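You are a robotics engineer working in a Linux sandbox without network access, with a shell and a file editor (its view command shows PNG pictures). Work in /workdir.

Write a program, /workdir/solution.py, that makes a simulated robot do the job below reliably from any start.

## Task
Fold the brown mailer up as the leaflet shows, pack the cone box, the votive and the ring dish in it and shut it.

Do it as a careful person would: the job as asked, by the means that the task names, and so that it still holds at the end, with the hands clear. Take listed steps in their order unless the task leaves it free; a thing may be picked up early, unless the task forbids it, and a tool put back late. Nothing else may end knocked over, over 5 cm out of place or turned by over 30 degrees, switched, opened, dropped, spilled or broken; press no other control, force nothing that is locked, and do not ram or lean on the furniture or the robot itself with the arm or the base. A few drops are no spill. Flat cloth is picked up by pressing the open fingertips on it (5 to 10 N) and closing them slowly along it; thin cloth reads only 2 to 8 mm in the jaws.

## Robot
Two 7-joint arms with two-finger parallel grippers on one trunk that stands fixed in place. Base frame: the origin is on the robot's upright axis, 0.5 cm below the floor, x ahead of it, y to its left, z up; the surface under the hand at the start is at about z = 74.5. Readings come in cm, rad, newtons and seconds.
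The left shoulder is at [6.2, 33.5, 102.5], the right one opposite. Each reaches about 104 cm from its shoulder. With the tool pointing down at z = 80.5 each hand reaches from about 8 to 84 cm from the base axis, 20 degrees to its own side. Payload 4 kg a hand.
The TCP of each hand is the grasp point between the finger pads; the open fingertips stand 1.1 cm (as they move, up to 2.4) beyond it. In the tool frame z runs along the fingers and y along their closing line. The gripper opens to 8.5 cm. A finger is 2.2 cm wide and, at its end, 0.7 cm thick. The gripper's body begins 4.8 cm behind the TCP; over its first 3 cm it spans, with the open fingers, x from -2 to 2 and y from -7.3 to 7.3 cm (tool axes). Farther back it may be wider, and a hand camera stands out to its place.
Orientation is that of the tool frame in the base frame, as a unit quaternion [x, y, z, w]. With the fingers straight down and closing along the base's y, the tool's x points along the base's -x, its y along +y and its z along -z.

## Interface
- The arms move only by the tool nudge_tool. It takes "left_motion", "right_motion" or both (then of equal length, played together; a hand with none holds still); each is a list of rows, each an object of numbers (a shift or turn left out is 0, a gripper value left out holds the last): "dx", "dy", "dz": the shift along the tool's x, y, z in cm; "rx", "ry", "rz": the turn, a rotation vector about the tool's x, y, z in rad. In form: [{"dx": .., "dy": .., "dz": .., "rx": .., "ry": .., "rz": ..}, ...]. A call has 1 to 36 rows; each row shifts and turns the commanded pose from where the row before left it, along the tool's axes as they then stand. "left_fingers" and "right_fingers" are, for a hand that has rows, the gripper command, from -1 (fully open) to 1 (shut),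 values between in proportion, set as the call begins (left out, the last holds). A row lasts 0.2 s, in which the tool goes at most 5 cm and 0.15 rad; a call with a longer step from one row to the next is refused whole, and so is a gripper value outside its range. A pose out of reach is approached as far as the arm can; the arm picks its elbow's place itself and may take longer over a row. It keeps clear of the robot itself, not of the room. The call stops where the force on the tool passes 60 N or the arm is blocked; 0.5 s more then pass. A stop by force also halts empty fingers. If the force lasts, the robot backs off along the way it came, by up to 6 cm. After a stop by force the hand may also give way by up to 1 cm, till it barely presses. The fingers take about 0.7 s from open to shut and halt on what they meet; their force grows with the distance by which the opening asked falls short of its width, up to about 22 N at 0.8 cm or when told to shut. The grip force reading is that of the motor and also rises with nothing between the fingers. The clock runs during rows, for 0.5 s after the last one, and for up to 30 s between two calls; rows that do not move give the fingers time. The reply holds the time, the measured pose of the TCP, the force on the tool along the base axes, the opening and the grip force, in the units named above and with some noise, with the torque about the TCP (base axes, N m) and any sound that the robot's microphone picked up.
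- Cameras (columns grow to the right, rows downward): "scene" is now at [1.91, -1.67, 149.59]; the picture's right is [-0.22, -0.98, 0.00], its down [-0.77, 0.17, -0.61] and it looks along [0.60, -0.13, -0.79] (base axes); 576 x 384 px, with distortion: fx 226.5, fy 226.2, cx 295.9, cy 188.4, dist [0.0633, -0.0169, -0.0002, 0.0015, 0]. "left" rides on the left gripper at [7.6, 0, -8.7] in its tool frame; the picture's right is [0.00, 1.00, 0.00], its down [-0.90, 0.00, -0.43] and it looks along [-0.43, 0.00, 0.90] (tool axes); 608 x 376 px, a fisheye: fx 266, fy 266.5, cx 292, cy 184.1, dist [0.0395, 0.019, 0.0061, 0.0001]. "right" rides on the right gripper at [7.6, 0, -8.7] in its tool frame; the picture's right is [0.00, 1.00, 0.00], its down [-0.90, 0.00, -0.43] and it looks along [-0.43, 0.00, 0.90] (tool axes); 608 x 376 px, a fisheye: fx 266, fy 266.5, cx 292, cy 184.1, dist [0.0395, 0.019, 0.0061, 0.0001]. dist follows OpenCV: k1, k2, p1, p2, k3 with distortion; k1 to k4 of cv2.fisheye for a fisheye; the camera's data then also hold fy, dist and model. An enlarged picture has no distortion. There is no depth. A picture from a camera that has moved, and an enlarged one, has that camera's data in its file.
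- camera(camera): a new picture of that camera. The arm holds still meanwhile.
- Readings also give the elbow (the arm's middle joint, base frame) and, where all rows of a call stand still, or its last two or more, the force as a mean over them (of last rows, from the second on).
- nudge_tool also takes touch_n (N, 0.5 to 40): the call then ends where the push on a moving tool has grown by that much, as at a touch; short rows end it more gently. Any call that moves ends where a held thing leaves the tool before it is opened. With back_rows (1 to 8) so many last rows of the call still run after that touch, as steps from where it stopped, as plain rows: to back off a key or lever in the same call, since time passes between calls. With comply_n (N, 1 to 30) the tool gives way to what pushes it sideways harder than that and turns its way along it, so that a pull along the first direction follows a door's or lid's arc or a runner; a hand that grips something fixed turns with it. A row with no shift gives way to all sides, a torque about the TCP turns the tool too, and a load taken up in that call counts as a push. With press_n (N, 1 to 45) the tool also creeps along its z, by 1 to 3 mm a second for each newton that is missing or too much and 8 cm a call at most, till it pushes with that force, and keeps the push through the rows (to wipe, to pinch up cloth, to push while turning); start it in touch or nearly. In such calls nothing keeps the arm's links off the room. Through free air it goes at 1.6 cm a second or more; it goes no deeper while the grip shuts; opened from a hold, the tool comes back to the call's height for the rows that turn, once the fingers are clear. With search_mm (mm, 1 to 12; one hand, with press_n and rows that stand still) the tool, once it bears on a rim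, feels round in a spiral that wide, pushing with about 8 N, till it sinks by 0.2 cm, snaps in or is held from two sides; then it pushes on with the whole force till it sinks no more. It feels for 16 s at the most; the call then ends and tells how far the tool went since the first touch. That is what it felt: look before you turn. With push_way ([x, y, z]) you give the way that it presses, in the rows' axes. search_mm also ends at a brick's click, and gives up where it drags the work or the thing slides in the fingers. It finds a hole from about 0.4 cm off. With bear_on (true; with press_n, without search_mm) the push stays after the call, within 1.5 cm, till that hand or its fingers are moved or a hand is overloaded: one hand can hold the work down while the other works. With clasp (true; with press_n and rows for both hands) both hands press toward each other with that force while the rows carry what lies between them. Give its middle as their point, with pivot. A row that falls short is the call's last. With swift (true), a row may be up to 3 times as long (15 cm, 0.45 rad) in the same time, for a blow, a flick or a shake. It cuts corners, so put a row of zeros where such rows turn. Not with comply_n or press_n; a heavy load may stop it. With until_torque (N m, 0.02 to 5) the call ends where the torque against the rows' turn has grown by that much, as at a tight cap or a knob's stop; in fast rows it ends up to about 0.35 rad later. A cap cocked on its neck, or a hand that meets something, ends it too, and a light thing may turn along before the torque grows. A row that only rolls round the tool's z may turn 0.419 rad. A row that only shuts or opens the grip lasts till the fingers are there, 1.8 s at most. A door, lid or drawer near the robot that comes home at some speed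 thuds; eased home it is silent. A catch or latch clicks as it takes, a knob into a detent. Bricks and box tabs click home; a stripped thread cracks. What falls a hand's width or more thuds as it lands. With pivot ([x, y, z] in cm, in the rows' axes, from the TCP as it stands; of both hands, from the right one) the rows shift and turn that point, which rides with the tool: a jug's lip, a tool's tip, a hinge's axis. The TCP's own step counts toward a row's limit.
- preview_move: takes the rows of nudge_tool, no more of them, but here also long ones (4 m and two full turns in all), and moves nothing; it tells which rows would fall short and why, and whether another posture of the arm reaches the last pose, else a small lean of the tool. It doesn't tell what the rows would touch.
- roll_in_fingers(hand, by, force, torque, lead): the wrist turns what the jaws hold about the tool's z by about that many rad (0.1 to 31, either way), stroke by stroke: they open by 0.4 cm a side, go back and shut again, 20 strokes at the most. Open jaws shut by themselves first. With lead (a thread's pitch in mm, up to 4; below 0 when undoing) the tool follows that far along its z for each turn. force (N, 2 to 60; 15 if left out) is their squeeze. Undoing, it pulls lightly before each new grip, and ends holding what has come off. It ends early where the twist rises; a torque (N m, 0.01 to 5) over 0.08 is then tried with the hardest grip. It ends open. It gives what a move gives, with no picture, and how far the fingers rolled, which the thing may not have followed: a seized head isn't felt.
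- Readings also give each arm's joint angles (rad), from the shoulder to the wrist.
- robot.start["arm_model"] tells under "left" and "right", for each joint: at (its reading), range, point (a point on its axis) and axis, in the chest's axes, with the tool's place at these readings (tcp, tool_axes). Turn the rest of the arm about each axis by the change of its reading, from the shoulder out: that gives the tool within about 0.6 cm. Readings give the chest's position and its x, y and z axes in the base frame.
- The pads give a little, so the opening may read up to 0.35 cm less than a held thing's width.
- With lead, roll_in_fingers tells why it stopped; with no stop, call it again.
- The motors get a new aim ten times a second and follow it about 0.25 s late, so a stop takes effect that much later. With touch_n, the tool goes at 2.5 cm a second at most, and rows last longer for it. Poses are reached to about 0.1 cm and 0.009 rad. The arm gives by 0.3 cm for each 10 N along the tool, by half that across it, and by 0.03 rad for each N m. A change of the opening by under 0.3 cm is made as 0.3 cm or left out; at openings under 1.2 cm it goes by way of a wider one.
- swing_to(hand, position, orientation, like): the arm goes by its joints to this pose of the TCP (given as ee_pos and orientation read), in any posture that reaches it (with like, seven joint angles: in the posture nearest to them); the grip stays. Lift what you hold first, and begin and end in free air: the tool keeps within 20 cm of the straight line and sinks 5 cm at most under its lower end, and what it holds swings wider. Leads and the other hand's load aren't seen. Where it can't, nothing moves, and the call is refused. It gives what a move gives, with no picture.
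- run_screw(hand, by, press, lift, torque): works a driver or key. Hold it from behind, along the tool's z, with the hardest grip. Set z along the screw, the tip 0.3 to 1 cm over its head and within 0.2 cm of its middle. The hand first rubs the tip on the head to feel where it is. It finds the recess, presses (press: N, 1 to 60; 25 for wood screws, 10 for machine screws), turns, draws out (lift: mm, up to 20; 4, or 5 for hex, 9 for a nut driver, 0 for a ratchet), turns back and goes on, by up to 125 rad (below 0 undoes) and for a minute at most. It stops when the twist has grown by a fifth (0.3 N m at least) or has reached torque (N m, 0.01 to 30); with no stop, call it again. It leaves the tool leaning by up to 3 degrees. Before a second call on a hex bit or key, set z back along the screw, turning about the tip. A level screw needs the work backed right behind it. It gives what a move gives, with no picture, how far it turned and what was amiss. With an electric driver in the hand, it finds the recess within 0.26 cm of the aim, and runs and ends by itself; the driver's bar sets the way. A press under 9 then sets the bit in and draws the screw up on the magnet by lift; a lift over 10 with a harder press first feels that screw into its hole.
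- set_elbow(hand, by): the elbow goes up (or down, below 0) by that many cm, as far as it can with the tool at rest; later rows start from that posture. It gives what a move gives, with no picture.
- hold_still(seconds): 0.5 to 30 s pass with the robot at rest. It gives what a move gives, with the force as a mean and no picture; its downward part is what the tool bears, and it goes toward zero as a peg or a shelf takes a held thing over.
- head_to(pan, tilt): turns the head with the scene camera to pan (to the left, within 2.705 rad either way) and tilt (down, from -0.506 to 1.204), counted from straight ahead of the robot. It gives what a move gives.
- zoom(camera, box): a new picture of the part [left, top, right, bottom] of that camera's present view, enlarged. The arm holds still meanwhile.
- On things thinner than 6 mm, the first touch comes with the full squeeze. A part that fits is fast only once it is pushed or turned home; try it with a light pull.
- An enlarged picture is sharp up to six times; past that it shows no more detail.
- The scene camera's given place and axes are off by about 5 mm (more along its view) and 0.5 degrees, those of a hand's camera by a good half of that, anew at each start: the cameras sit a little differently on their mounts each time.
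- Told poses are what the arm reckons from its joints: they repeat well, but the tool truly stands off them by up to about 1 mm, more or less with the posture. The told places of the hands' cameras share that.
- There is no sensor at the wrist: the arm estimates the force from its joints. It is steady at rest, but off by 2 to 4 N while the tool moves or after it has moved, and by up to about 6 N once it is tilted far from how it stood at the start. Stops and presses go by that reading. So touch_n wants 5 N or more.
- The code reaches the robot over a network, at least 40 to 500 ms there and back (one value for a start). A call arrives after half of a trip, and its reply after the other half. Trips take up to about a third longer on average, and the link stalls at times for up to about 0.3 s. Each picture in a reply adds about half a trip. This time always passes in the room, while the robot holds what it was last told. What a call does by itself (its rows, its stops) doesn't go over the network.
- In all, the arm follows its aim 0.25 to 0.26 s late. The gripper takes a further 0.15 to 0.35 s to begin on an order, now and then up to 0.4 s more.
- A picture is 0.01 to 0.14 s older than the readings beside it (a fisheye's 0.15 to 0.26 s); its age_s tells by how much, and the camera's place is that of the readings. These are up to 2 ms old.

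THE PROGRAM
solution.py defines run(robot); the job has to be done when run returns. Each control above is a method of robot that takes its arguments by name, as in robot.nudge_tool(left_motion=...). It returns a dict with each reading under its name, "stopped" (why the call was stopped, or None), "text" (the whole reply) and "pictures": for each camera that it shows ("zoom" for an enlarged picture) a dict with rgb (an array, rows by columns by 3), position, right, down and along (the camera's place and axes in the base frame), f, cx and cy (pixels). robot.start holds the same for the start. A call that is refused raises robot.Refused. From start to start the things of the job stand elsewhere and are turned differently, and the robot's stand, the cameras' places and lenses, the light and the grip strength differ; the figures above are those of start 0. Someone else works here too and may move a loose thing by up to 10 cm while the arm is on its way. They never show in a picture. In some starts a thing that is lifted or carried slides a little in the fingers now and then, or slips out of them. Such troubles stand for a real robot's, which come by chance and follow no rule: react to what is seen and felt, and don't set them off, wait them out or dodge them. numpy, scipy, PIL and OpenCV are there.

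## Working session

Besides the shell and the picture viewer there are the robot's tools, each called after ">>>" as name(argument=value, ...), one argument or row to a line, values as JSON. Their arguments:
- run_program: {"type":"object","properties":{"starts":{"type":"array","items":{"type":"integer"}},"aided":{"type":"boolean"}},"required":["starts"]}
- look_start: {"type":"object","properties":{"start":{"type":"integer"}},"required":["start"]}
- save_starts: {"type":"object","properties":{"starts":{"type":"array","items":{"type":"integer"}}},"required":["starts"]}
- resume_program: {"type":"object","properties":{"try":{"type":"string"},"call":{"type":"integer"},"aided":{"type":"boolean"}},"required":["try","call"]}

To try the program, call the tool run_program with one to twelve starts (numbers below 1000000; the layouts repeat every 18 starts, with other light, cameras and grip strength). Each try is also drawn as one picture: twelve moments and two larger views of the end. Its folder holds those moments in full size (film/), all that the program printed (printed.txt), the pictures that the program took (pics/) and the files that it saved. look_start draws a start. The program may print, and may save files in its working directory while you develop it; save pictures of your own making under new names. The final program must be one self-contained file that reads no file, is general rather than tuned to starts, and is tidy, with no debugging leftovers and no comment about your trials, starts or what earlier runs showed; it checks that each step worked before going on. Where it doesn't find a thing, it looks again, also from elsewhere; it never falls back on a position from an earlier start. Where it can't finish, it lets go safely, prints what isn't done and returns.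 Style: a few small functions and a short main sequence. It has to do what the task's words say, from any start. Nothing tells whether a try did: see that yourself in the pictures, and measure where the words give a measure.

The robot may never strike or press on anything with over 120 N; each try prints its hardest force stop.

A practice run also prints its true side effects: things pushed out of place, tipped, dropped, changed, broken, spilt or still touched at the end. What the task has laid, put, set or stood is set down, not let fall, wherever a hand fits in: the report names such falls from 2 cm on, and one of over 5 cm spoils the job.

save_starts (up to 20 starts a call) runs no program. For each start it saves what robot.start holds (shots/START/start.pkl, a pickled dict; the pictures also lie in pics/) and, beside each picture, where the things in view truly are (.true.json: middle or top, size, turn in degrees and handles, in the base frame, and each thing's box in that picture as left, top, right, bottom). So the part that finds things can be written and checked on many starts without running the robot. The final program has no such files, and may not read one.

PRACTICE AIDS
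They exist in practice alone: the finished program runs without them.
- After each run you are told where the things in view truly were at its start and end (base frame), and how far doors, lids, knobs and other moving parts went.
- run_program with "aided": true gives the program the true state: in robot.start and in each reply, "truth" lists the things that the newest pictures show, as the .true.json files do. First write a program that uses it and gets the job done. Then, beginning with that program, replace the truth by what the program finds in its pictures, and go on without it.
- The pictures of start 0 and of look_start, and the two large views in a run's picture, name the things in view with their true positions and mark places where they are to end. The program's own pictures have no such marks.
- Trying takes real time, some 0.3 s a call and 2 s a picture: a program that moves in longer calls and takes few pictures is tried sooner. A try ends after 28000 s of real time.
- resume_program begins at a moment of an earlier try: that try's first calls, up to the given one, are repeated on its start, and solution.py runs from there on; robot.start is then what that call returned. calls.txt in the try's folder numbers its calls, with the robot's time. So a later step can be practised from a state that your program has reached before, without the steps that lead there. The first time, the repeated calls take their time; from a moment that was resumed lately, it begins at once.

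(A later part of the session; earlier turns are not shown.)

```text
The mailer is folded, packed and shut.

start 46: the program ran to its end; ended at 863 s after 339 calls; force stops 0; side effects: none; picture: runs/085_start46/film.png
truly, at the start (base frame, cm): brown mailer middle [55.3, 20.2, 74.1], turned -71.0 degrees; cone box middle [76.7, 5.9, 75.0], turned 61.0 degrees; brown mailer inside top [55.7, 20.3, 74.3], turned -71.0 degrees; votive middle [57.6, 50.2, 75.1], turned -74.0 degrees; ring dish middle [89.3, 14.1, 74.9], turned 92.0 degrees; brown mailer right inner wall middle [61.5, 1.8, 74.1], turned to 0.0 degrees (shut 90.0, open 0.0); brown mailer right front ear middle [50.5, 5.9, 74.1], turned to -0.0 degrees (shut 90.0, open 0.0); brown mailer right wall top middle [60.4, 5.0, 74.1], turned to 0.0 degrees (shut 90.0, open 0.0); brown mailer right outer wall middle [59.3, 8.2, 74.1], turned to 0.0 degrees (shut 90.0, open 0.0); drain pin middle [37.7, 47.4, 76.8], turned -58.0 degrees; drain pin middle [41.7, 49.9, 76.8], turned -58.0 degrees; brown mailer left inner wall middle [49.2, 38.5, 74.1], turned to 0.0 degrees (shut 90.0, open 0.0); drain pin middle [45.8, 52.5, 76.8], turned -58.0 degrees; brown mailer left wall top middle [50.2, 35.4, 74.1], turned to 0.0 degrees (shut 90.0, open 0.0); pin block middle [41.7, 49.9, 75.1], turned -58.0 degrees; brown mailer left outer wall middle [51.3, 32.2, 74.1], turned to 0.0 degrees (shut 90.0, open 0.0)
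truly, at the end (base frame, cm): brown mailer middle [54.0, 13.4, 74.1], turned -90.0 degrees; brown mailer inside top [54.4, 13.4, 74.3], turned -90.0 degrees; votive middle [57.6, 50.2, 75.1], turned -74.0 degrees; ring dish middle [89.3, 14.1, 74.9], turned 92.0 degrees; brown mailer right inner wall middle [54.0, -1.6, 82.0], turned to 24.0 degrees (shut 90.0, open 0.0); brown mailer left inner wall middle [53.9, 29.3, 81.3], turned to 24.5 degrees (shut 90.0, open 0.0); brown mailer left lid wing middle [68.8, 24.2, 82.7], turned to 0.0 degrees (shut 90.0, open 0.0); brown mailer left back ear middle [60.3, 22.6, 78.1], turned to 91.7 degrees (shut 90.0, open 0.0); brown mailer left wall top middle [53.9, 27.9, 78.3], turned to 0.9 degrees (shut 90.0, open 0.0); brown mailer tuck flap middle [74.9, 13.5, 88.7], turned to -0.3 degrees (shut 90.0, open 0.0); brown mailer right wall top middle [54.0, -0.5, 78.9], turned to 1.4 degrees (shut 90.0, open 0.0); brown mailer lid middle [68.7, 13.4, 82.6], turned to 0.1 degrees (shut 90.0, open 0.0); brown mailer left front ear middle [50.0, 22.8, 77.5], turned to 85.9 degrees (shut 90.0, open 0.0); brown mailer left outer wall middle [53.9, 25.3, 76.1], turned to 40.9 degrees (shut 90.0, open 0.0); brown mailer right lid wing middle [68.9, 2.7, 82.7], turned to -1.4 degrees (shut 90.0, open 0.0); brown mailer front wall middle [47.3, 13.4, 77.1], turned to 80.0 degrees (shut 90.0, open 0.0)
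truly, parts that move: brown mailer right inner wall turns from 90 (shut) to 0 (open) degrees: 0 at the start, 0 to 46.9 on the way, 24 at the end; brown mailer right front ear turns from 90 (shut) to 0 (open) degrees: -0 at the start, -6.2 to 148.3 on the way, 86.2 at the end; brown mailer right wall top turns from 90 (shut) to 0 (open) degrees: 0 at the start, 0 to 14.1 on the way, 1.4 at the end; brown mailer right outer wall turns from 90 (shut) to 0 (open) degrees: 0 at the start, 0 to 86 on the way, 48.3 at the end; brown mailer left inner wall turns from 90 (shut) to 0 (open) degrees: 0 at the start, 0 to 50 on the way, 24.5 at the end; brown mailer left wall top turns from 90 (shut) to 0 (open) degrees: 0 at the start, 0 to 10.7 on the way, 0.9 at the end; brown mailer left outer wall turns from 90 (shut) to 0 (open) degrees: 0 at the start, 0 to 84 on the way, 40.9 at the end; brown mailer left front ear turns from 90 (shut) to 0 (open) degrees: -0 at the start, -6.2 to 147.3 on the way, 85.9 at the end
Not done: folding the mailer, packing the goods, shutting the lid (crease_side did not work on the right).

start 50: the program ran to its end; ended at 1456 s after 617 calls; force stops 0; side effects: none; picture: runs/085_start50/film.png
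truly, at the start (base frame, cm): brown mailer middle [51.0, -18.6, 74.6], turned -125.0 degrees; cone box middle [48.5, -44.4, 75.4], turned -47.0 degrees; brown mailer inside top [51.3, -18.8, 74.7], turned -125.0 degrees; votive middle [74.3, -0.1, 75.5], turned 149.0 degrees; ring dish middle [58.8, -47.3, 75.3], turned 133.0 degrees; brown mailer right lid wing middle [59.7, -38.0, 74.6], turned to 0.0 degrees (shut 90.0, open 0.0); brown mailer right back ear middle [51.4, -33.6, 74.6], turned to 0.0 degrees (shut 90.0, open 0.0); brown mailer right inner wall middle [39.8, -34.4, 74.6], turned to 0.0 degrees (shut 90.0, open 0.0); brown mailer front wall middle [43.5, -13.3, 74.6], turned to 0.0 degrees (shut 90.0, open 0.0); brown mailer left front ear middle [50.6, -3.6, 74.6], turned to -0.0 degrees (shut 90.0, open 0.0); brown mailer right wall top middle [41.7, -31.7, 74.6], turned to 0.0 degrees (shut 90.0, open 0.0); brown mailer right outer wall middle [43.6, -28.9, 74.6], turned to 0.0 degrees (shut 90.0, open 0.0); brown mailer lid middle [65.9, -29.2, 74.6], turned to -0.0 degrees (shut 90.0, open 0.0); brown mailer back wall middle [58.5, -23.9, 74.6], turned to -0.0 degrees (shut 90.0, open 0.0); brown mailer tuck flap middle [72.9, -34.2, 74.6], turned to -0.0 degrees (shut 90.0, open 0.0); brown mailer right front ear middle [36.6, -23.1, 74.6], turned to -0.0 degrees (shut 90.0, open 0.0)
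truly, at the end (base frame, cm): brown mailer left wall top middle [53.7, 5.7, 80.7], turned to 92.8 degrees (shut 90.0, open 0.0); brown mailer left outer wall middle [53.6, 6.0, 77.7], turned to 89.6 degrees (shut 90.0, open 0.0); brown mailer left lid wing middle [53.8, 4.8, 78.2], turned to 92.7 degrees (shut 90.0, open 0.0); brown mailer left inner wall middle [53.7, 5.3, 77.7], turned to 86.5 degrees (shut 90.0, open 0.0); drain pin middle [54.7, 16.5, 77.2], turned -96.0 degrees; drain pin middle [59.4, 16.0, 77.2], turned -96.0 degrees; brown mailer lid middle [54.8, -3.5, 80.5], turned to 91.0 degrees (shut 90.0, open 0.0); pin block middle [59.4, 16.0, 75.5], turned -96.0 degrees; brown mailer front wall middle [48.6, -4.2, 77.6], turned to 89.1 degrees (shut 90.0, open 0.0); brown mailer tuck flap middle [48.9, -4.2, 77.5], turned to 88.6 degrees (shut 90.0, open 0.0); drain pin middle [64.2, 15.5, 77.2], turned -96.0 degrees; planter core middle [50.3, 24.5, 76.6], turned 84.0 degrees; brown mailer back wall middle [60.8, -2.8, 77.7], turned to 91.2 degrees (shut 90.0, open 0.0); planter core middle [58.2, 23.7, 76.6], turned 84.0 degrees; brown mailer right wall top middle [55.8, -12.7, 80.7], turned to 84.2 degrees (shut 90.0, open 0.0); planter core middle [66.2, 22.9, 76.6], turned 84.0 degrees
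truly, parts that move: brown mailer right lid wing turns from 90 (shut) to 0 (open) degrees: 0 at the start, 0 to 156.4 on the way, 91.3 at the end; brown mailer right back ear turns from 90 (shut) to 0 (open) degrees: 0 at the start, 0 to 155 on the way, 89.5 at the end; brown mailer right inner wall turns from 90 (shut) to 0 (open) degrees: 0 at the start, 0 to 120.5 on the way, 95.1 at the end; brown mailer front wall turns from 90 (shut) to 0 (open) degrees: 0 at the start, 0 to 135.9 on the way, 89.1 at the end; brown mailer left front ear turns from 90 (shut) to 0 (open) degrees: -0 at the start, -3 to 148.8 on the way, 89.5 at the end; brown mailer right wall top turns from 90 (shut) to 0 (open) degrees: 0 at the start, 0 to 89.2 on the way, 84.2 at the end; brown mailer right outer wall turns from 90 (shut) to 0 (open) degrees: 0 at the start, 0 to 90.4 on the way, 89.6 at the end; brown mailer lid turns from 90 (shut) to 0 (open) degrees: -0 at the start, -2.7 to 91 on the way, 91 at the end
The mailer is folded, packed and shut.

start 72: the program ran to its end; ended at 1507 s after 649 calls; force stops 0; side effects: none; picture: runs/085_start72/film.png
truly, at the start (base frame, cm): brown mailer middle [46.7, -16.1, 73.6], turned -86.0 degrees; cone box middle [60.7, -36.4, 74.4], turned -120.0 degrees; brown mailer inside top [47.1, -16.1, 73.7], turned -86.0 degrees; votive middle [53.0, 10.9, 74.5], turned -176.0 degrees; ring dish middle [70.8, -34.3, 74.3], turned 152.0 degrees; brown mailer left front ear middle [36.7, -4.8, 73.6], turned to -0.0 degrees (shut 90.0, open 0.0); brown mailer left inner wall middle [45.2, 3.2, 73.6], turned to 0.0 degrees (shut 90.0, open 0.0); brown mailer left wall top middle [45.5, -0.1, 73.6], turned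 to 0.0 degrees (shut 90.0, open 0.0); brown mailer left outer wall middle [45.7, -3.5, 73.6], turned to 0.0 degrees (shut 90.0, open 0.0); drain pin middle [42.8, 18.7, 76.2], turned -89.0 degrees; drain pin middle [47.6, 18.8, 76.2], turned -89.0 degrees; brown mailer left back ear middle [54.8, -3.5, 73.6], turned to 0.0 degrees (shut 90.0, open 0.0); brown mailer front wall middle [37.5, -16.8, 73.6], turned to 0.0 degrees (shut 90.0, open 0.0); pin block middle [47.6, 18.8, 74.5], turned -89.0 degrees; drain pin middle [52.4, 18.9, 76.2], turned -89.0 degrees; planter core middle [37.4, 26.1, 75.6], turned 91.0 degrees
truly, at the end (base frame, cm): brown mailer middle [56.8, -6.0, 73.6], turned -87.0 degrees; cone box middle [53.6, -6.5, 74.7], turned -87.0 degrees; brown mailer left lid wing middle [56.1, 2.4, 81.3], turned to 92.4 degrees (shut 90.0, open 0.0); brown mailer tuck flap middle [50.7, -6.3, 85.0], turned to 66.3 degrees (shut 90.0, open 0.0); brown mailer left wall top middle [56.4, 3.3, 79.7], turned to 92.7 degrees (shut 90.0, open 0.0); brown mailer lid middle [57.9, -5.9, 83.1], turned to 54.4 degrees (shut 90.0, open 0.0); brown mailer left outer wall middle [56.3, 3.6, 76.6], turned to 89.6 degrees (shut 90.0, open 0.0); brown mailer left inner wall middle [56.4, 2.9, 76.6], turned to 86.6 degrees (shut 90.0, open 0.0); brown mailer right lid wing middle [56.9, -14.4, 81.3], turned to 91.2 degrees (shut 90.0, open 0.0); brown mailer right wall top middle [57.3, -15.2, 79.7], turned to 84.9 degrees (shut 90.0, open 0.0); drain pin middle [52.4, 18.9, 76.2], turned -89.0 degrees; drain pin middle [47.6, 18.8, 76.2], turned -89.0 degrees; brown mailer front wall middle [50.7, -6.3, 76.6], turned to 91.0 degrees (shut 90.0, open 0.0); drain pin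 middle [42.8, 18.7, 76.2], turned -89.0 degrees; pin block middle [47.6, 18.8, 74.5], turned -89.0 degrees; brown mailer right outer wall middle [57.3, -15.6, 76.6], turned to 89.6 degrees (shut 90.0, open 0.0)
truly, parts that move: brown mailer left front ear turns from 90 (shut) to 0 (open) degrees: -0 at the start, -1.7 to 149.2 on the way, 89.6 at the end; brown mailer left inner wall turns from 90 (shut) to 0 (open) degrees: 0 at the start, 0 to 111.4 on the way, 86.6 at the end; brown mailer left wall top turns from 90 (shut) to 0 (open) degrees: 0 at the start, 0 to 94.2 on the way, 92.7 at the end; brown mailer left outer wall turns from 90 (shut) to 0 (open) degrees: 0 at the start, 0 to 90.4 on the way, 89.6 at the end; brown mailer left back ear turns from 90 (shut) to 0 (open) degrees: 0 at the start, 0 to 157.5 on the way, 89.5 at the end; brown mailer front wall turns from 90 (shut) to 0 (open) degrees: 0 at the start, 0 to 135.1 on the way, 91 at the end; brown mailer right inner wall turns from 90 (shut) to 0 (open) degrees: 0 at the start, 0 to 120.9 on the way, 94.4 at the end; brown mailer right wall top turns from 90 (shut) to 0 (open) degrees: 0 at the start, 0 to 90.6 on the way, 84.9 at the end
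Not done: shutting the lid (shut_lid did not work on the left).

start 75: the program ran to its end; ended at 1330 s after 585 calls; force stops 0; side effects: none; picture: runs/085_start75/film.png
truly, at the start (base frame, cm): brown mailer middle [47.5, -6.5, 73.3], turned -77.0 degrees; cone box middle [65.1, -30.7, 74.2], turned -91.0 degrees; brown mailer inside top [47.9, -6.4, 73.5], turned -77.0 degrees; votive middle [73.3, 18.2, 74.3], turned 12.0 degrees; ring dish middle [73.1, -26.3, 74.1], turned 15.0 degrees; brown mailer right inner wall middle [51.7, -25.4, 73.3], turned to 0.0 degrees (shut 90.0, open 0.0); brown mailer right wall top middle [51.0, -22.1, 73.3], turned to 0.0 degrees (shut 90.0, open 0.0); brown mailer right outer wall middle [50.3, -18.8, 73.3], turned to 0.0 degrees (shut 90.0, open 0.0); brown mailer right front ear middle [41.3, -20.2, 73.3], turned to -0.0 degrees (shut 90.0, open 0.0); brown mailer right back ear middle [59.0, -16.2, 73.3], turned to 0.0 degrees (shut 90.0, open 0.0); brown mailer left wall top middle [44.0, 9.2, 73.3], turned to 0.0 degrees (shut 90.0, open 0.0); brown mailer left outer wall middle [44.8, 5.9, 73.3], turned to 0.0 degrees (shut 90.0, open 0.0); brown mailer left inner wall middle [43.3, 12.4, 73.3], turned to 0.0 degrees (shut 90.0, open 0.0); brown mailer front wall middle [38.6, -8.5, 73.3], turned to 0.0 degrees (shut 90.0, open 0.0); brown mailer left back ear middle [53.8, 7.2, 73.3], turned to 0.0 degrees (shut 90.0, open 0.0); brown mailer left front ear middle [36.1, 3.2, 73.3], turned to -0.0 degrees (shut 90.0, open 0.0)
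truly, at the end (base frame, cm): brown mailer left wall top middle [52.4, 4.5, 79.4], turned to 92.2 degrees (shut 90.0, open 0.0); brown mailer left outer wall middle [52.3, 4.9, 76.4], turned to 89.6 degrees (shut 90.0, open 0.0); brown mailer left lid wing middle [52.6, 3.6, 77.0], turned to 92.8 degrees (shut 90.0, open 0.0); brown mailer left inner wall middle [52.4, 4.2, 76.4], turned to 87.1 degrees (shut 90.0, open 0.0); brown mailer lid middle [54.4, -4.5, 79.2], turned to 91.0 degrees (shut 90.0, open 0.0); brown mailer front wall middle [48.3, -5.8, 76.4], turned to 89.1 degrees (shut 90.0, open 0.0); brown mailer tuck flap middle [48.6, -5.8, 76.3], turned to 88.6 degrees (shut 90.0, open 0.0); brown mailer back wall middle [60.3, -3.2, 76.4], turned to 91.2 degrees (shut 90.0, open 0.0); drain pin middle [48.3, 25.8, 76.0], turned -85.0 degrees; drain pin middle [43.5, 25.4, 76.0], turned -85.0 degrees; drain pin middle [53.0, 26.3, 76.0], turned -85.0 degrees; pin block middle [48.3, 25.8, 74.3], turned -85.0 degrees; brown mailer right wall top middle [56.3, -13.6, 79.5], turned to 86.3 degrees (shut 90.0, open 0.0); brown mailer right lid wing middle [56.1, -12.7, 77.0], turned to 92.1 degrees (shut 90.0, open 0.0); brown mailer right inner wall middle [56.2, -13.2, 76.5], turned to 93.0 degrees (shut 90.0, open 0.0); brown mailer right outer wall middle [56.4, -13.9, 76.4], turned to 89.6 degrees (shut 90.0, open 0.0)
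truly, parts that move: brown mailer right inner wall turns from 90 (shut) to 0 (open) degrees: 0 at the start, 0 to 121.2 on the way, 93 at the end; brown mailer right wall top turns from 90 (shut) to 0 (open) degrees: 0 at the start, -0.4 to 90.9 on the way, 86.3 at the end; brown mailer right outer wall turns from 90 (shut) to 0 (open) degrees: 0 at the start, 0 to 90.5 on the way, 89.6 at the end; brown mailer right front ear turns from 90 (shut) to 0 (open) degrees: -0 at the start, -2.8 to 147.3 on the way, 89.5 at the end; brown mailer right back ear turns from 90 (shut) to 0 (open) degrees: 0 at the start, 0 to 157 on the way, 89.5 at the end; brown mailer left wall top turns from 90 (shut) to 0 (open) degrees: 0 at the start, 0 to 93.5 on the way, 92.2 at the end; brown mailer left outer wall turns from 90 (shut) to 0 (open) degrees: 0 at the start, 0 to 90.4 on the way, 89.6 at the end; brown mailer left inner wall turns from 90 (shut) to 0 (open) degrees: 0 at the start, 0 to 112.3 on the way, 87.1 at the end
The mailer is folded, packed and shut.

start 78: the program ran to its end; ended at 1363 s after 544 calls; force stops 0; side effects: none; picture: runs/085_start78/film.png
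truly, at the start (base frame, cm): brown mailer middle [39.6, -19.4, 75.0], turned -88.0 degrees; cone box middle [50.7, -41.0, 75.8], turned 99.0 degrees; brown mailer inside top [40.0, -19.4, 75.1], turned -88.0 degrees; votive middle [56.5, 5.1, 75.9], turned 164.0 degrees; ring dish middle [59.7, -38.9, 75.7], turned 136.0 degrees; brown mailer right inner wall middle [40.3, -38.7, 75.0], turned to 0.0 degrees (shut 90.0, open 0.0); brown mailer left wall top middle [39.1, -3.4, 75.0], turned to 0.0 degrees (shut 90.0, open 0.0); brown mailer left inner wall middle [38.9, 0.0, 75.0], turned to 0.0 degrees (shut 90.0, open 0.0); brown mailer left outer wall middle [39.2, -6.8, 75.0], turned to 0.0 degrees (shut 90.0, open 0.0); brown mailer right wall top middle [40.2, -35.4, 75.0], turned to 0.0 degrees (shut 90.0, open 0.0); brown mailer right front ear middle [31.0, -31.7, 75.0], turned to -0.0 degrees (shut 90.0, open 0.0); brown mailer left front ear middle [30.1, -7.7, 75.0], turned to -0.0 degrees (shut 90.0, open 0.0); brown mailer right outer wall middle [40.1, -32.0, 75.0], turned to 0.0 degrees (shut 90.0, open 0.0); brown mailer left back ear middle [48.3, -7.1, 75.0], turned to 0.0 degrees (shut 90.0, open 0.0); brown mailer right back ear middle [49.1, -31.1, 75.0], turned to 0.0 degrees (shut 90.0, open 0.0); brown mailer front wall middle [30.5, -19.7, 75.0], turned to 0.0 degrees (shut 90.0, open 0.0)
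truly, at the end (base frame, cm): brown mailer left wall top middle [52.8, -2.9, 81.1], turned to 87.0 degrees (shut 90.0, open 0.0); brown mailer left outer wall middle [52.7, -2.6, 78.1], turned to 89.6 degrees (shut 90.0, open 0.0); brown mailer left lid wing middle [52.9, -3.9, 78.6], turned to 93.9 degrees (shut 90.0, open 0.0); brown mailer left inner wall middle [52.8, -3.3, 78.1], turned to 92.4 degrees (shut 90.0, open 0.0); brown mailer lid middle [53.9, -12.1, 80.9], turned to 90.9 degrees (shut 90.0, open 0.0); brown mailer front wall middle [47.7, -12.9, 78.0], turned to 89.1 degrees (shut 90.0, open 0.0); brown mailer tuck flap middle [48.0, -12.9, 77.9], turned to 88.6 degrees (shut 90.0, open 0.0); brown mailer back wall middle [59.9, -11.4, 78.1], turned to 91.3 degrees (shut 90.0, open 0.0); drain pin middle [43.9, 20.5, 77.6], turned -93.0 degrees; brown mailer right wall top middle [55.0, -21.3, 81.1], turned to 83.7 degrees (shut 90.0, open 0.0); pin block middle [43.9, 20.5, 75.9], turned -93.0 degrees; brown mailer right lid wing middle [54.9, -20.4, 78.6], turned to 93.2 degrees (shut 90.0, open 0.0); drain pin middle [39.1, 20.7, 77.6], turned -93.0 degrees; brown mailer right inner wall middle [54.9, -21.0, 78.2], turned to 95.6 degrees (shut 90.0, open 0.0); thumb nut middle [58.4, 20.3, 75.7], turned 87.0 degrees; brown mailer right outer wall middle [55.0, -21.7, 78.1], turned to 89.6 degrees (shut 90.0, open 0.0)
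truly, parts that move: brown mailer right inner wall turns from 90 (shut) to 0 (open) degrees: 0 at the start, 0 to 120.5 on the way, 95.6 at the end; brown mailer left wall top turns from 90 (shut) to 0 (open) degrees: 0 at the start, 0 to 88.4 on the way, 87 at the end; brown mailer left inner wall turns from 90 (shut) to 0 (open) degrees: 0 at the start, 0 to 132.5 on the way, 92.4 at the end; brown mailer left outer wall turns from 90 (shut) to 0 (open) degrees: 0 at the start, 0 to 90.5 on the way, 89.6 at the end; brown mailer right wall top turns from 90 (shut) to 0 (open) degrees: 0 at the start, 0 to 87.6 on the way, 83.7 at the end; brown mailer right front ear turns from 90 (shut) to 0 (open) degrees: -0 at the start, -3.1 to 149.9 on the way, 89.5 at the end; brown mailer left front ear turns from 90 (shut) to 0 (open) degrees: -0 at the start, -3.1 to 147.2 on the way, 89.5 at the end; brown mailer right outer wall turns from 90 (shut) to 0 (open) degrees: 0 at the start, 0 to 90.4 on the way, 89.6 at the end
The mailer is folded, packed and shut.

start 80: the program ran to its end; ended at 1557 s after 657 calls; force stops 0; side effects: none; picture: runs/085_start80/film.png
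truly, at the start (base frame, cm): brown mailer middle [33.3, -9.2, 74.1], turned -106.0 degrees; cone box middle [54.7, -34.8, 75.0], turned -14.0 degrees; brown mailer inside top [33.7, -9.3, 74.3], turned -106.0 degrees; votive middle [56.6, 5.5, 75.1], turned -136.0 degrees; ring dish middle [45.1, -40.0, 74.9], turned -51.0 degrees; brown mailer right back ear middle [38.6, -23.2, 74.1], turned to 0.0 degrees (shut 90.0, open 0.0); brown mailer right lid wing middle [47.9, -24.7, 74.1], turned to 0.0 degrees (shut 90.0, open 0.0); brown mailer right inner wall middle [27.8, -27.7, 74.1], turned to 0.0 degrees (shut 90.0, open 0.0); brown mailer right wall top middle [28.8, -24.6, 74.1], turned to 0.0 degrees (shut 90.0, open 0.0); brown mailer right outer wall middle [29.7, -21.3, 74.1], turned to 0.0 degrees (shut 90.0, open 0.0); brown mailer lid middle [50.8, -14.3, 74.1], turned to -0.0 degrees (shut 90.0, open 0.0); brown mailer back wall middle [42.1, -11.8, 74.1], turned to -0.0 degrees (shut 90.0, open 0.0); brown mailer left lid wing middle [53.9, -4.1, 74.1], turned to 0.0 degrees (shut 90.0, open 0.0); brown mailer tuck flap middle [59.1, -16.8, 74.1], turned to -0.0 degrees (shut 90.0, open 0.0); brown mailer left back ear middle [45.4, -0.3, 74.1], turned to 0.0 degrees (shut 90.0, open 0.0); brown mailer right front ear middle [21.2, -18.1, 74.1], turned to -0.0 degrees (shut 90.0, open 0.0)
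truly, at the end (base frame, cm): brown mailer middle [54.0, -11.9, 74.1], turned -86.0 degrees; cone box middle [50.9, -12.3, 75.3], turned -86.0 degrees; brown mailer left lid wing middle [53.1, -3.5, 81.8], turned to 91.2 degrees (shut 90.0, open 0.0); brown mailer tuck flap middle [47.8, -12.3, 85.6], turned to 65.2 degrees (shut 90.0, open 0.0); brown mailer left wall top middle [53.4, -2.7, 80.2], turned to 85.8 degrees (shut 90.0, open 0.0); brown mailer lid middle [55.0, -11.8, 83.6], turned to 54.5 degrees (shut 90.0, open 0.0); brown mailer right lid wing middle [54.2, -20.3, 81.8], turned to 92.4 degrees (shut 90.0, open 0.0); brown mailer left outer wall middle [53.3, -2.3, 77.2], turned to 89.6 degrees (shut 90.0, open 0.0); brown mailer right wall top middle [54.6, -21.2, 80.2], turned to 87.8 degrees (shut 90.0, open 0.0); brown mailer right outer wall middle [54.6, -21.5, 77.2], turned to 89.6 degrees (shut 90.0, open 0.0); brown mailer right inner wall middle [54.6, -20.8, 77.2], turned to 91.5 degrees (shut 90.0, open 0.0); brown mailer right front ear middle [51.2, -21.4, 77.0], turned to 89.6 degrees (shut 90.0, open 0.0); brown mailer front wall middle [47.9, -12.3, 77.1], turned to 91.0 degrees (shut 90.0, open 0.0); brown mailer back wall middle [60.0, -11.5, 77.2], turned to 91.2 degrees (shut 90.0, open 0.0); drain pin middle [38.7, 21.3, 76.8], turned -90.0 degrees; thumb nut middle [53.2, 21.8, 74.9], turned 90.0 degrees
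truly, parts that move: brown mailer right back ear turns from 90 (shut) to 0 (open) degrees: 0 at the start, 0 to 155.3 on the way, 89.5 at the end; brown mailer right lid wing turns from 90 (shut) to 0 (open) degrees: 0 at the start, 0 to 157.1 on the way, 92.4 at the end; brown mailer right inner wall turns from 90 (shut) to 0 (open) degrees: 0 at the start, 0 to 120.6 on the way, 91.5 at the end; brown mailer right wall top turns from 90 (shut) to 0 (open) degrees: 0 at the start, 0 to 93.3 on the way, 87.8 at the end; brown mailer right outer wall turns from 90 (shut) to 0 (open) degrees: 0 at the start, 0 to 90.5 on the way, 89.6 at the end; brown mailer lid turns from 90 (shut) to 0 (open) degrees: -0 at the start, -3.2 to 86.9 on the way, 54.5 at the end; brown mailer back wall turns from 90 (shut) to 0 (open) degrees: -0 at the start, -0.1 to 91.3 on the way, 91.2 at the end; brown mailer left lid wing turns from 90 (shut) to 0 (open) degrees: 0 at the start, 0 to 154.9 on the way, 91.2 at the end
Not done: shutting the lid (shut_lid did not work on the left).

start 82: the program ran to its end; ended at 1421 s after 559 calls; force stops 0; side effects: none; picture: runs/085_start82/film.png
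truly, at the start (base frame, cm): brown mailer middle [43.6, -22.6, 74.8], turned -116.0 degrees; cone box middle [48.7, -47.8, 75.6], turned 17.0 degrees; brown mailer inside top [44.0, -22.8, 74.9], turned -116.0 degrees; votive middle [66.4, -3.0, 75.7], turned -119.0 degrees; ring dish middle [63.4, -51.0, 75.5], turned 47.0 degrees; brown mailer left front ear middle [40.9, -7.9, 74.8], turned to -0.0 degrees (shut 90.0, open 0.0); brown mailer left wall top middle [50.8, -8.3, 74.8], turned to 0.0 degrees (shut 90.0, open 0.0); brown mailer left outer wall middle [49.3, -11.3, 74.8], turned to 0.0 degrees (shut 90.0, open 0.0); brown mailer right inner wall middle [35.0, -40.0, 74.8], turned to 0.0 degrees (shut 90.0, open 0.0); brown mailer left inner wall middle [52.3, -5.3, 74.8], turned to 0.0 degrees (shut 90.0, open 0.0); drain pin middle [50.4, 9.1, 77.4], turned -103.0 degrees; brown mailer right wall top middle [36.5, -37.0, 74.8], turned to 0.0 degrees (shut 90.0, open 0.0); drain pin middle [55.1, 8.0, 77.4], turned -103.0 degrees; brown mailer right back ear middle [46.4, -37.4, 74.8], turned to 0.0 degrees (shut 90.0, open 0.0); drain pin middle [59.7, 7.0, 77.4], turned -103.0 degrees; brown mailer right outer wall middle [38.0, -34.0, 74.8], turned to 0.0 degrees (shut 90.0, open 0.0)
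truly, at the end (base frame, cm): brown mailer left wall top middle [49.9, -1.8, 80.9], turned to 87.1 degrees (shut 90.0, open 0.0); brown mailer left lid wing middle [50.0, -2.6, 78.4], turned to 91.4 degrees (shut 90.0, open 0.0); brown mailer left outer wall middle [49.8, -1.4, 77.9], turned to 89.6 degrees (shut 90.0, open 0.0); brown mailer left inner wall middle [49.9, -2.1, 77.9], turned to 92.2 degrees (shut 90.0, open 0.0); drain pin middle [50.4, 9.1, 77.4], turned -103.0 degrees; drain pin middle [55.1, 8.0, 77.4], turned -103.0 degrees; brown mailer lid middle [50.8, -11.0, 80.7], turned to 91.0 degrees (shut 90.0, open 0.0); pin block middle [55.1, 8.0, 75.7], turned -103.0 degrees; brown mailer front wall middle [44.7, -11.6, 77.8], turned to 89.1 degrees (shut 90.0, open 0.0); brown mailer tuck flap middle [45.0, -11.6, 77.7], turned to 88.6 degrees (shut 90.0, open 0.0); drain pin middle [59.7, 7.0, 77.4], turned -103.0 degrees; planter core middle [47.0, 17.5, 76.8], turned 77.0 degrees; brown mailer back wall middle [56.9, -10.3, 77.9], turned to 91.2 degrees (shut 90.0, open 0.0); planter core middle [54.8, 15.8, 76.8], turned 77.0 degrees; planter core middle [62.6, 14.0, 76.8], turned 77.0 degrees; brown mailer right wall top middle [51.8, -20.2, 80.9], turned to 83.6 degrees (shut 90.0, open 0.0)
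truly, parts that move: brown mailer left front ear turns from 90 (shut) to 0 (open) degrees: -0 at the start, -5.3 to 147.7 on the way, 89.5 at the end; brown mailer left wall top turns from 90 (shut) to 0 (open) degrees: 0 at the start, 0 to 88.5 on the way, 87.1 at the end; brown mailer left outer wall turns from 90 (shut) to 0 (open) degrees: 0 at the start, 0 to 90.5 on the way, 89.6 at the end; brown mailer right inner wall turns from 90 (shut) to 0 (open) degrees: 0 at the start, 0 to 117.6 on the way, 95.7 at the end; brown mailer left inner wall turns from 90 (shut) to 0 (open) degrees: 0 at the start, 0 to 137.8 on the way, 92.2 at the end; brown mailer right wall top turns from 90 (shut) to 0 (open) degrees: 0 at the start, 0 to 88.4 on the way, 83.6 at the end; brown mailer right back ear turns from 90 (shut) to 0 (open) degrees: 0 at the start, 0 to 155.5 on the way, 89.5 at the end; brown mailer right outer wall turns from 90 (shut) to 0 (open) degrees: 0 at the start, 0 to 90.4 on the way, 89.6 at the end
The mailer is folded, packed and shut.
```

```bash
cd /workdir; cat tmp/fz.out; dev/s | cut -c1-330
```

```text
s1: 1 [36 -20] > [48 -11] 4 S[48.26 -10.58]4 roll_side.r -1.3 (miss, 0.06); 
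s1: 6 [39 -19] > [52 -14] 2 S[48.07 -12.17]1 worst -20.0 job/fold_lid/fold_flap.l ('bar', (12.9, 0.0))
s2: 8 [33 -10] > [49 -13] 2 S[48.63 -13.09]-9 hold_wall.l -1.9 (Sother, (-1.9, 11, 5.0)); roll_side.l -3.5 (miss, 0.09); worst -4.7 fold_sides/let_go/rise.r ('mast', (-4.7, 3.0))
s2: 13 [56 1] > [53 -5] 6 S[53.74 -6.95]0 worst -2.8 job/survey/park.r ('wall', (-2.8, 3.0))
s3: 4 [46 -16] > [51 -13] 4 S[51.47 -12.6 ]4 worst -20.0 job/fold_lid/fold_flap.l ('bar', (12.2, 0.0))
s3: 6 [40 -19] > [50 -13] 0 S[49.97 -13.14]0 roll_side.r -1.1 (miss, 0.05); FAIL the votive is out of reach [2 10] y149 spots 4 plans 0: 
s3: 8 [33 -8] > [49 -9] -8 S[48.94 -9.16]-8 roll_side.r -1.4 (miss, 0.07); roll_side.l -1.9 (miss, 0.05); FAIL the cone box is not in the box [-3 -17] y-0 spots 5 plans 146: r7:-0mast26b2 l7:-20miss0 r7:-6Sotherb11 l7:-0other16b10 r6:4Swallb7 l6:-20miss0 r6:-6Sotherb11 l6:-4other52b10 r6:-8play36 l6:-20miss0 worst -2.5 fold_side
s3: 13 [55 1] > [54 -4] 9 S[54.18 -4.13]9 worst -2.2 job/survey/park.r ('wall', (-2.2, 3.0))
s4: 1 [37 -20] > [52 -27] 5 S[52 -27.49]5 park.l -20.0 (Sother, (10, 10, 12.0)); FAIL the cone box is not in the box [-3 17] y-0 spots 4 plans 130: l7:-2miss32 r7:-6Sotherb11 l7:-20miss0 r7:-0other16b11 l6:-11miss24 r6:-6Sotherb11 l6:-20miss0 r6:-1other16b11 l6:13bar11b0 r6:-6Sotherb11 worst -20.0 fold_sides/let_go/rise.l ('play
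s4: 6 [39 -20] > [52 -14] 4 S[50.54 -15.87]14 worst -3.5 fold_sides/let_go/rise.r ('play', -3.5)
s4: 11 [43 -8] > [53 -4] 7 S[51.13 -5.11]4 roll_side.r -1.2 (miss, 0.06); 
s4: 12 [55 3] > [53 -4] 1 S[52.96 -2.14]2 worst -50.6 pack/put/put.r ('play', -50.6)
s4: 14 [52 -19] > [54 -5] 7 S[53.14 -6.85]6 worst -2.8 park/reach/rise.l ('play', -2.8)
s5: 6 [40 -20] > [52 -13] 4 S[47.57 -14.1 ]4 roll_side.r -1.5 (miss, 0.05); worst -20.0 job/fold_lid/fold_flap.l ('other', (12.4, 13.0, 3.0))
s5: 8 [34 -9] > [52 -13] 5 S[50.17 -9.39]-5 roll_side.r -1.6 (miss, 0.06); 
s6: 2 [41 -22] > [45 -11] 1 S[44.39 -14.08]1 roll_side.r -1.6 (miss, 0.05); 
s6: 10 [55 21] > [54 10] 2 survey.r -20.0 (Splay, -9.7); S[55.23 12.96]11 worst -20.0 park/reach/rise.r ('play', -3.0)
s6: 13 [55 1] > [54 -4] 2 S[54.34 -3.64]2 worst -2.6 job/survey/park.r ('wall', (-2.6, 3.0))
s7: 1 [37 -21] > [44 -21] 7 S[44.3 -21.38]-1 roll_side.r -2.3 (miss, 0.09); roll_side.l -3.9 (other, (-3.9, 7, 3.0)); worst -3.9 roll_side/let_go/rise.l ('other', (-3.9, 7.0, 3.0))
s7: 6 [40 -19] > [53 -13] 2 S[46.51 -14.77]-8 front_ear.r -1.3 (Splay, -1.3); roll_side.r -3.7 (miss, 0.1); worst -20.0 fold_sides/lock_side/roll_side.r ('other', (2.6, 15.0, 15.0))
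s7: 13 [55 1] > [51 -6] -2 S[51.14 -5.85]-2 FAIL the cone box is out of reach [5 -21] y165 spots 2 plans 8: r6:-4wall7b7 l6:-20miss0 r6:-3miss2 l6:-6other2b7 r6:-11wall7b7 l6:-20miss0 r6:-6miss1 l6:-6Sotherb8 
;085_start38; slide by [10.19 18.51]; slide by [-0.73 1.38];  CC;  CC; pick; pick; pick; pick; slide by [-0.92 0.41];END lbe=90 lfe=90 liw=91 low=90 lwt=88 rfe=90 M=-0.2,0.0,0.2y1t0 row=90 rwt=87 rbe=90 riw=92 bw=91 fw=89 l=91.0 llw=90 rlw=93 tf=89 ring=2.5,-4.6,1.2t0 voti=2.6,4.1,1.4t0 cone=-3.0,-0.3,1.3t0
085_start42; slide by [7.87 8.35]; slide by [-1.05 0.93];  CC;  CC; pick; pick; pick; pick; slide by [4.44 0.64]; wing 0.00;END bw=91 fw=89 lbe=90 lfe=90 liw=90 llw=92 low=90 lwt=89 rfe=90 row=90 M=-0.5,-0.2,0.2y-1t0 rbe=90 rwt=88 riw=92 l=91.0 rlw=92 tf=89 cone=-2.9,-0.1,1.4t0 ring=2.9,-4.3,1.3t0 voti=2.7,4.2,1.5t0
085_start44; slide by [19.63 -2.53]; slide by [4.98 -1.83];  CC;  CC; pick; pick; pick; pick; slide by [1.75 5.32];END bw=91 fw=89 lbe=90 lfe=90 liw=95 low=90 lwt=84 M=-0.2,0.0,0.2y0t0 rbe=90 rlw=92 rwt=87 riw=92 row=90 rfe=90 llw=94 l=91.0 tf=89 ring=2.6,-4.4,1.3t0 cone=-2.9,-0.2,1.4t0 voti=2.8,4.0,1.5t0
085_start46; front_wall 1.00; slide by [-4.02 -7.45]; slide by [2.78 -1.25]; front_ear 0.48; crease_side 0.85; crease_side 0.76; crease_side 0.80; crease_side 0.85;Trouble: crease_side did not work on the right run/trial/run/sides/fold;END liw=24 low=41 lwt=1 rfe=86 riw=24 row=48 rwt=1 M=-0.2,0.5,0.2y-1t0 lbe=92 lfe=86 bw=45 fw=
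085_start50; slide by [-8.34 13.15]; slide by [-1.87 1.71];  CC;  CC; pick; pick; pick; pick; pick; pick; slide by [-1.11 -0.32];END bw=91 fw=89 lfe=90 l=91.0 rbe=90 rfe=90 riw=95 rlw=91 row=90 rwt=84 tf=89 M=-0.5,0.0,0.2y0t0 liw=86 low=90 lwt=93 lbe=90 llw=93 ring=2.8,-4.1,1.3t0 voti=2.9,4.3,1.5t0 cone=-3.5,-0.2,1.3t0
085_start72; slide by [5.77 7.49]; slide by [-0.5 0.87];  CC;  CC; pick; pick; pick; slide by [-0.69 4.49]; shut_lid 1.00; shut_lid 1.00; shut_lid 1.00; shut_lid 1.00;Trouble: shut_lid did not work on the left <module>/run/trial/run/fold;END fw=91 lbe=90 lfe=90 liw=87 low=90 lwt=93 M=0.2,0.2,0.2y0t0 riw=94 rwt=85 rbe=90 row=90 b
085_start75; slide by [4.78 2.02]; slide by [-0.84 0.63];  CC;  CC; pick; pick; pick; pick; pick; pick; slide by [-1.21 0.87];END fw=89 lbe=90 lfe=90 liw=87 low=90 lwt=92 rbe=90 rfe=90 riw=93 row=90 rwt=86 M=-0.5,0.0,0.2y0t0 bw=91 llw=93 l=91.0 rlw=92 tf=89 ring=2.6,-4.1,1.3t0 voti=2.1,4.3,1.5t0 cone=-3.2,0.1,1.4t0
085_start78; slide by [9.79 7.27]; slide by [-0.05 0.61];  CC;  CC; pick; pick; pick; slide by [3.46 1.09];END bw=91 fw=89 lbe=90 lfe=90 liw=92 llw=94 low=90 lwt=87 M=-0.5,0.0,0.2y0t0 rbe=90 riw=96 row=90 rwt=84 rfe=90 l=90.9 rlw=93 tf=89 ring=2.7,-4.4,1.2t0 cone=-3.5,-0.1,1.3t0 voti=2.5,3.9,1.4t0
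085_start80; slide by [14.01 2.81]; slide by [0.45 -0.08];  CC;  CC; pick; pick; pick; slide by [3.01 -0.41]; shut_lid 1.00; shut_lid 1.00; shut_lid 1.00; shut_lid 1.00;Trouble: shut_lid did not work on the left <module>/run/trial/run/fold;END bw=91 lbe=90 llw=91 l=54 rbe=90 rfe=90 riw=92 rlw=92 row=90 rwt=88 tf=65 M=0.0,0.2,0.2
085_start82; front_wall 1.00; slide by [-1.14 13.63]; slide by [-1.54 1.83];  CC;  CC; pick; pick; pick; slide by [-0.72 0.97];END lfe=90 liw=92 low=90 lwt=87 rbe=90 riw=96 row=90 rwt=84 M=-0.5,0.0,0.2y0t0 lbe=90 bw=91 fw=89 rfe=90 l=91.0 llw=91 rlw=94 tf=89 ring=2.7,-4.3,1.2t0 voti=2.8,4.1,1.4t0 cone=-3.4,-0.2,1.3t0;
```

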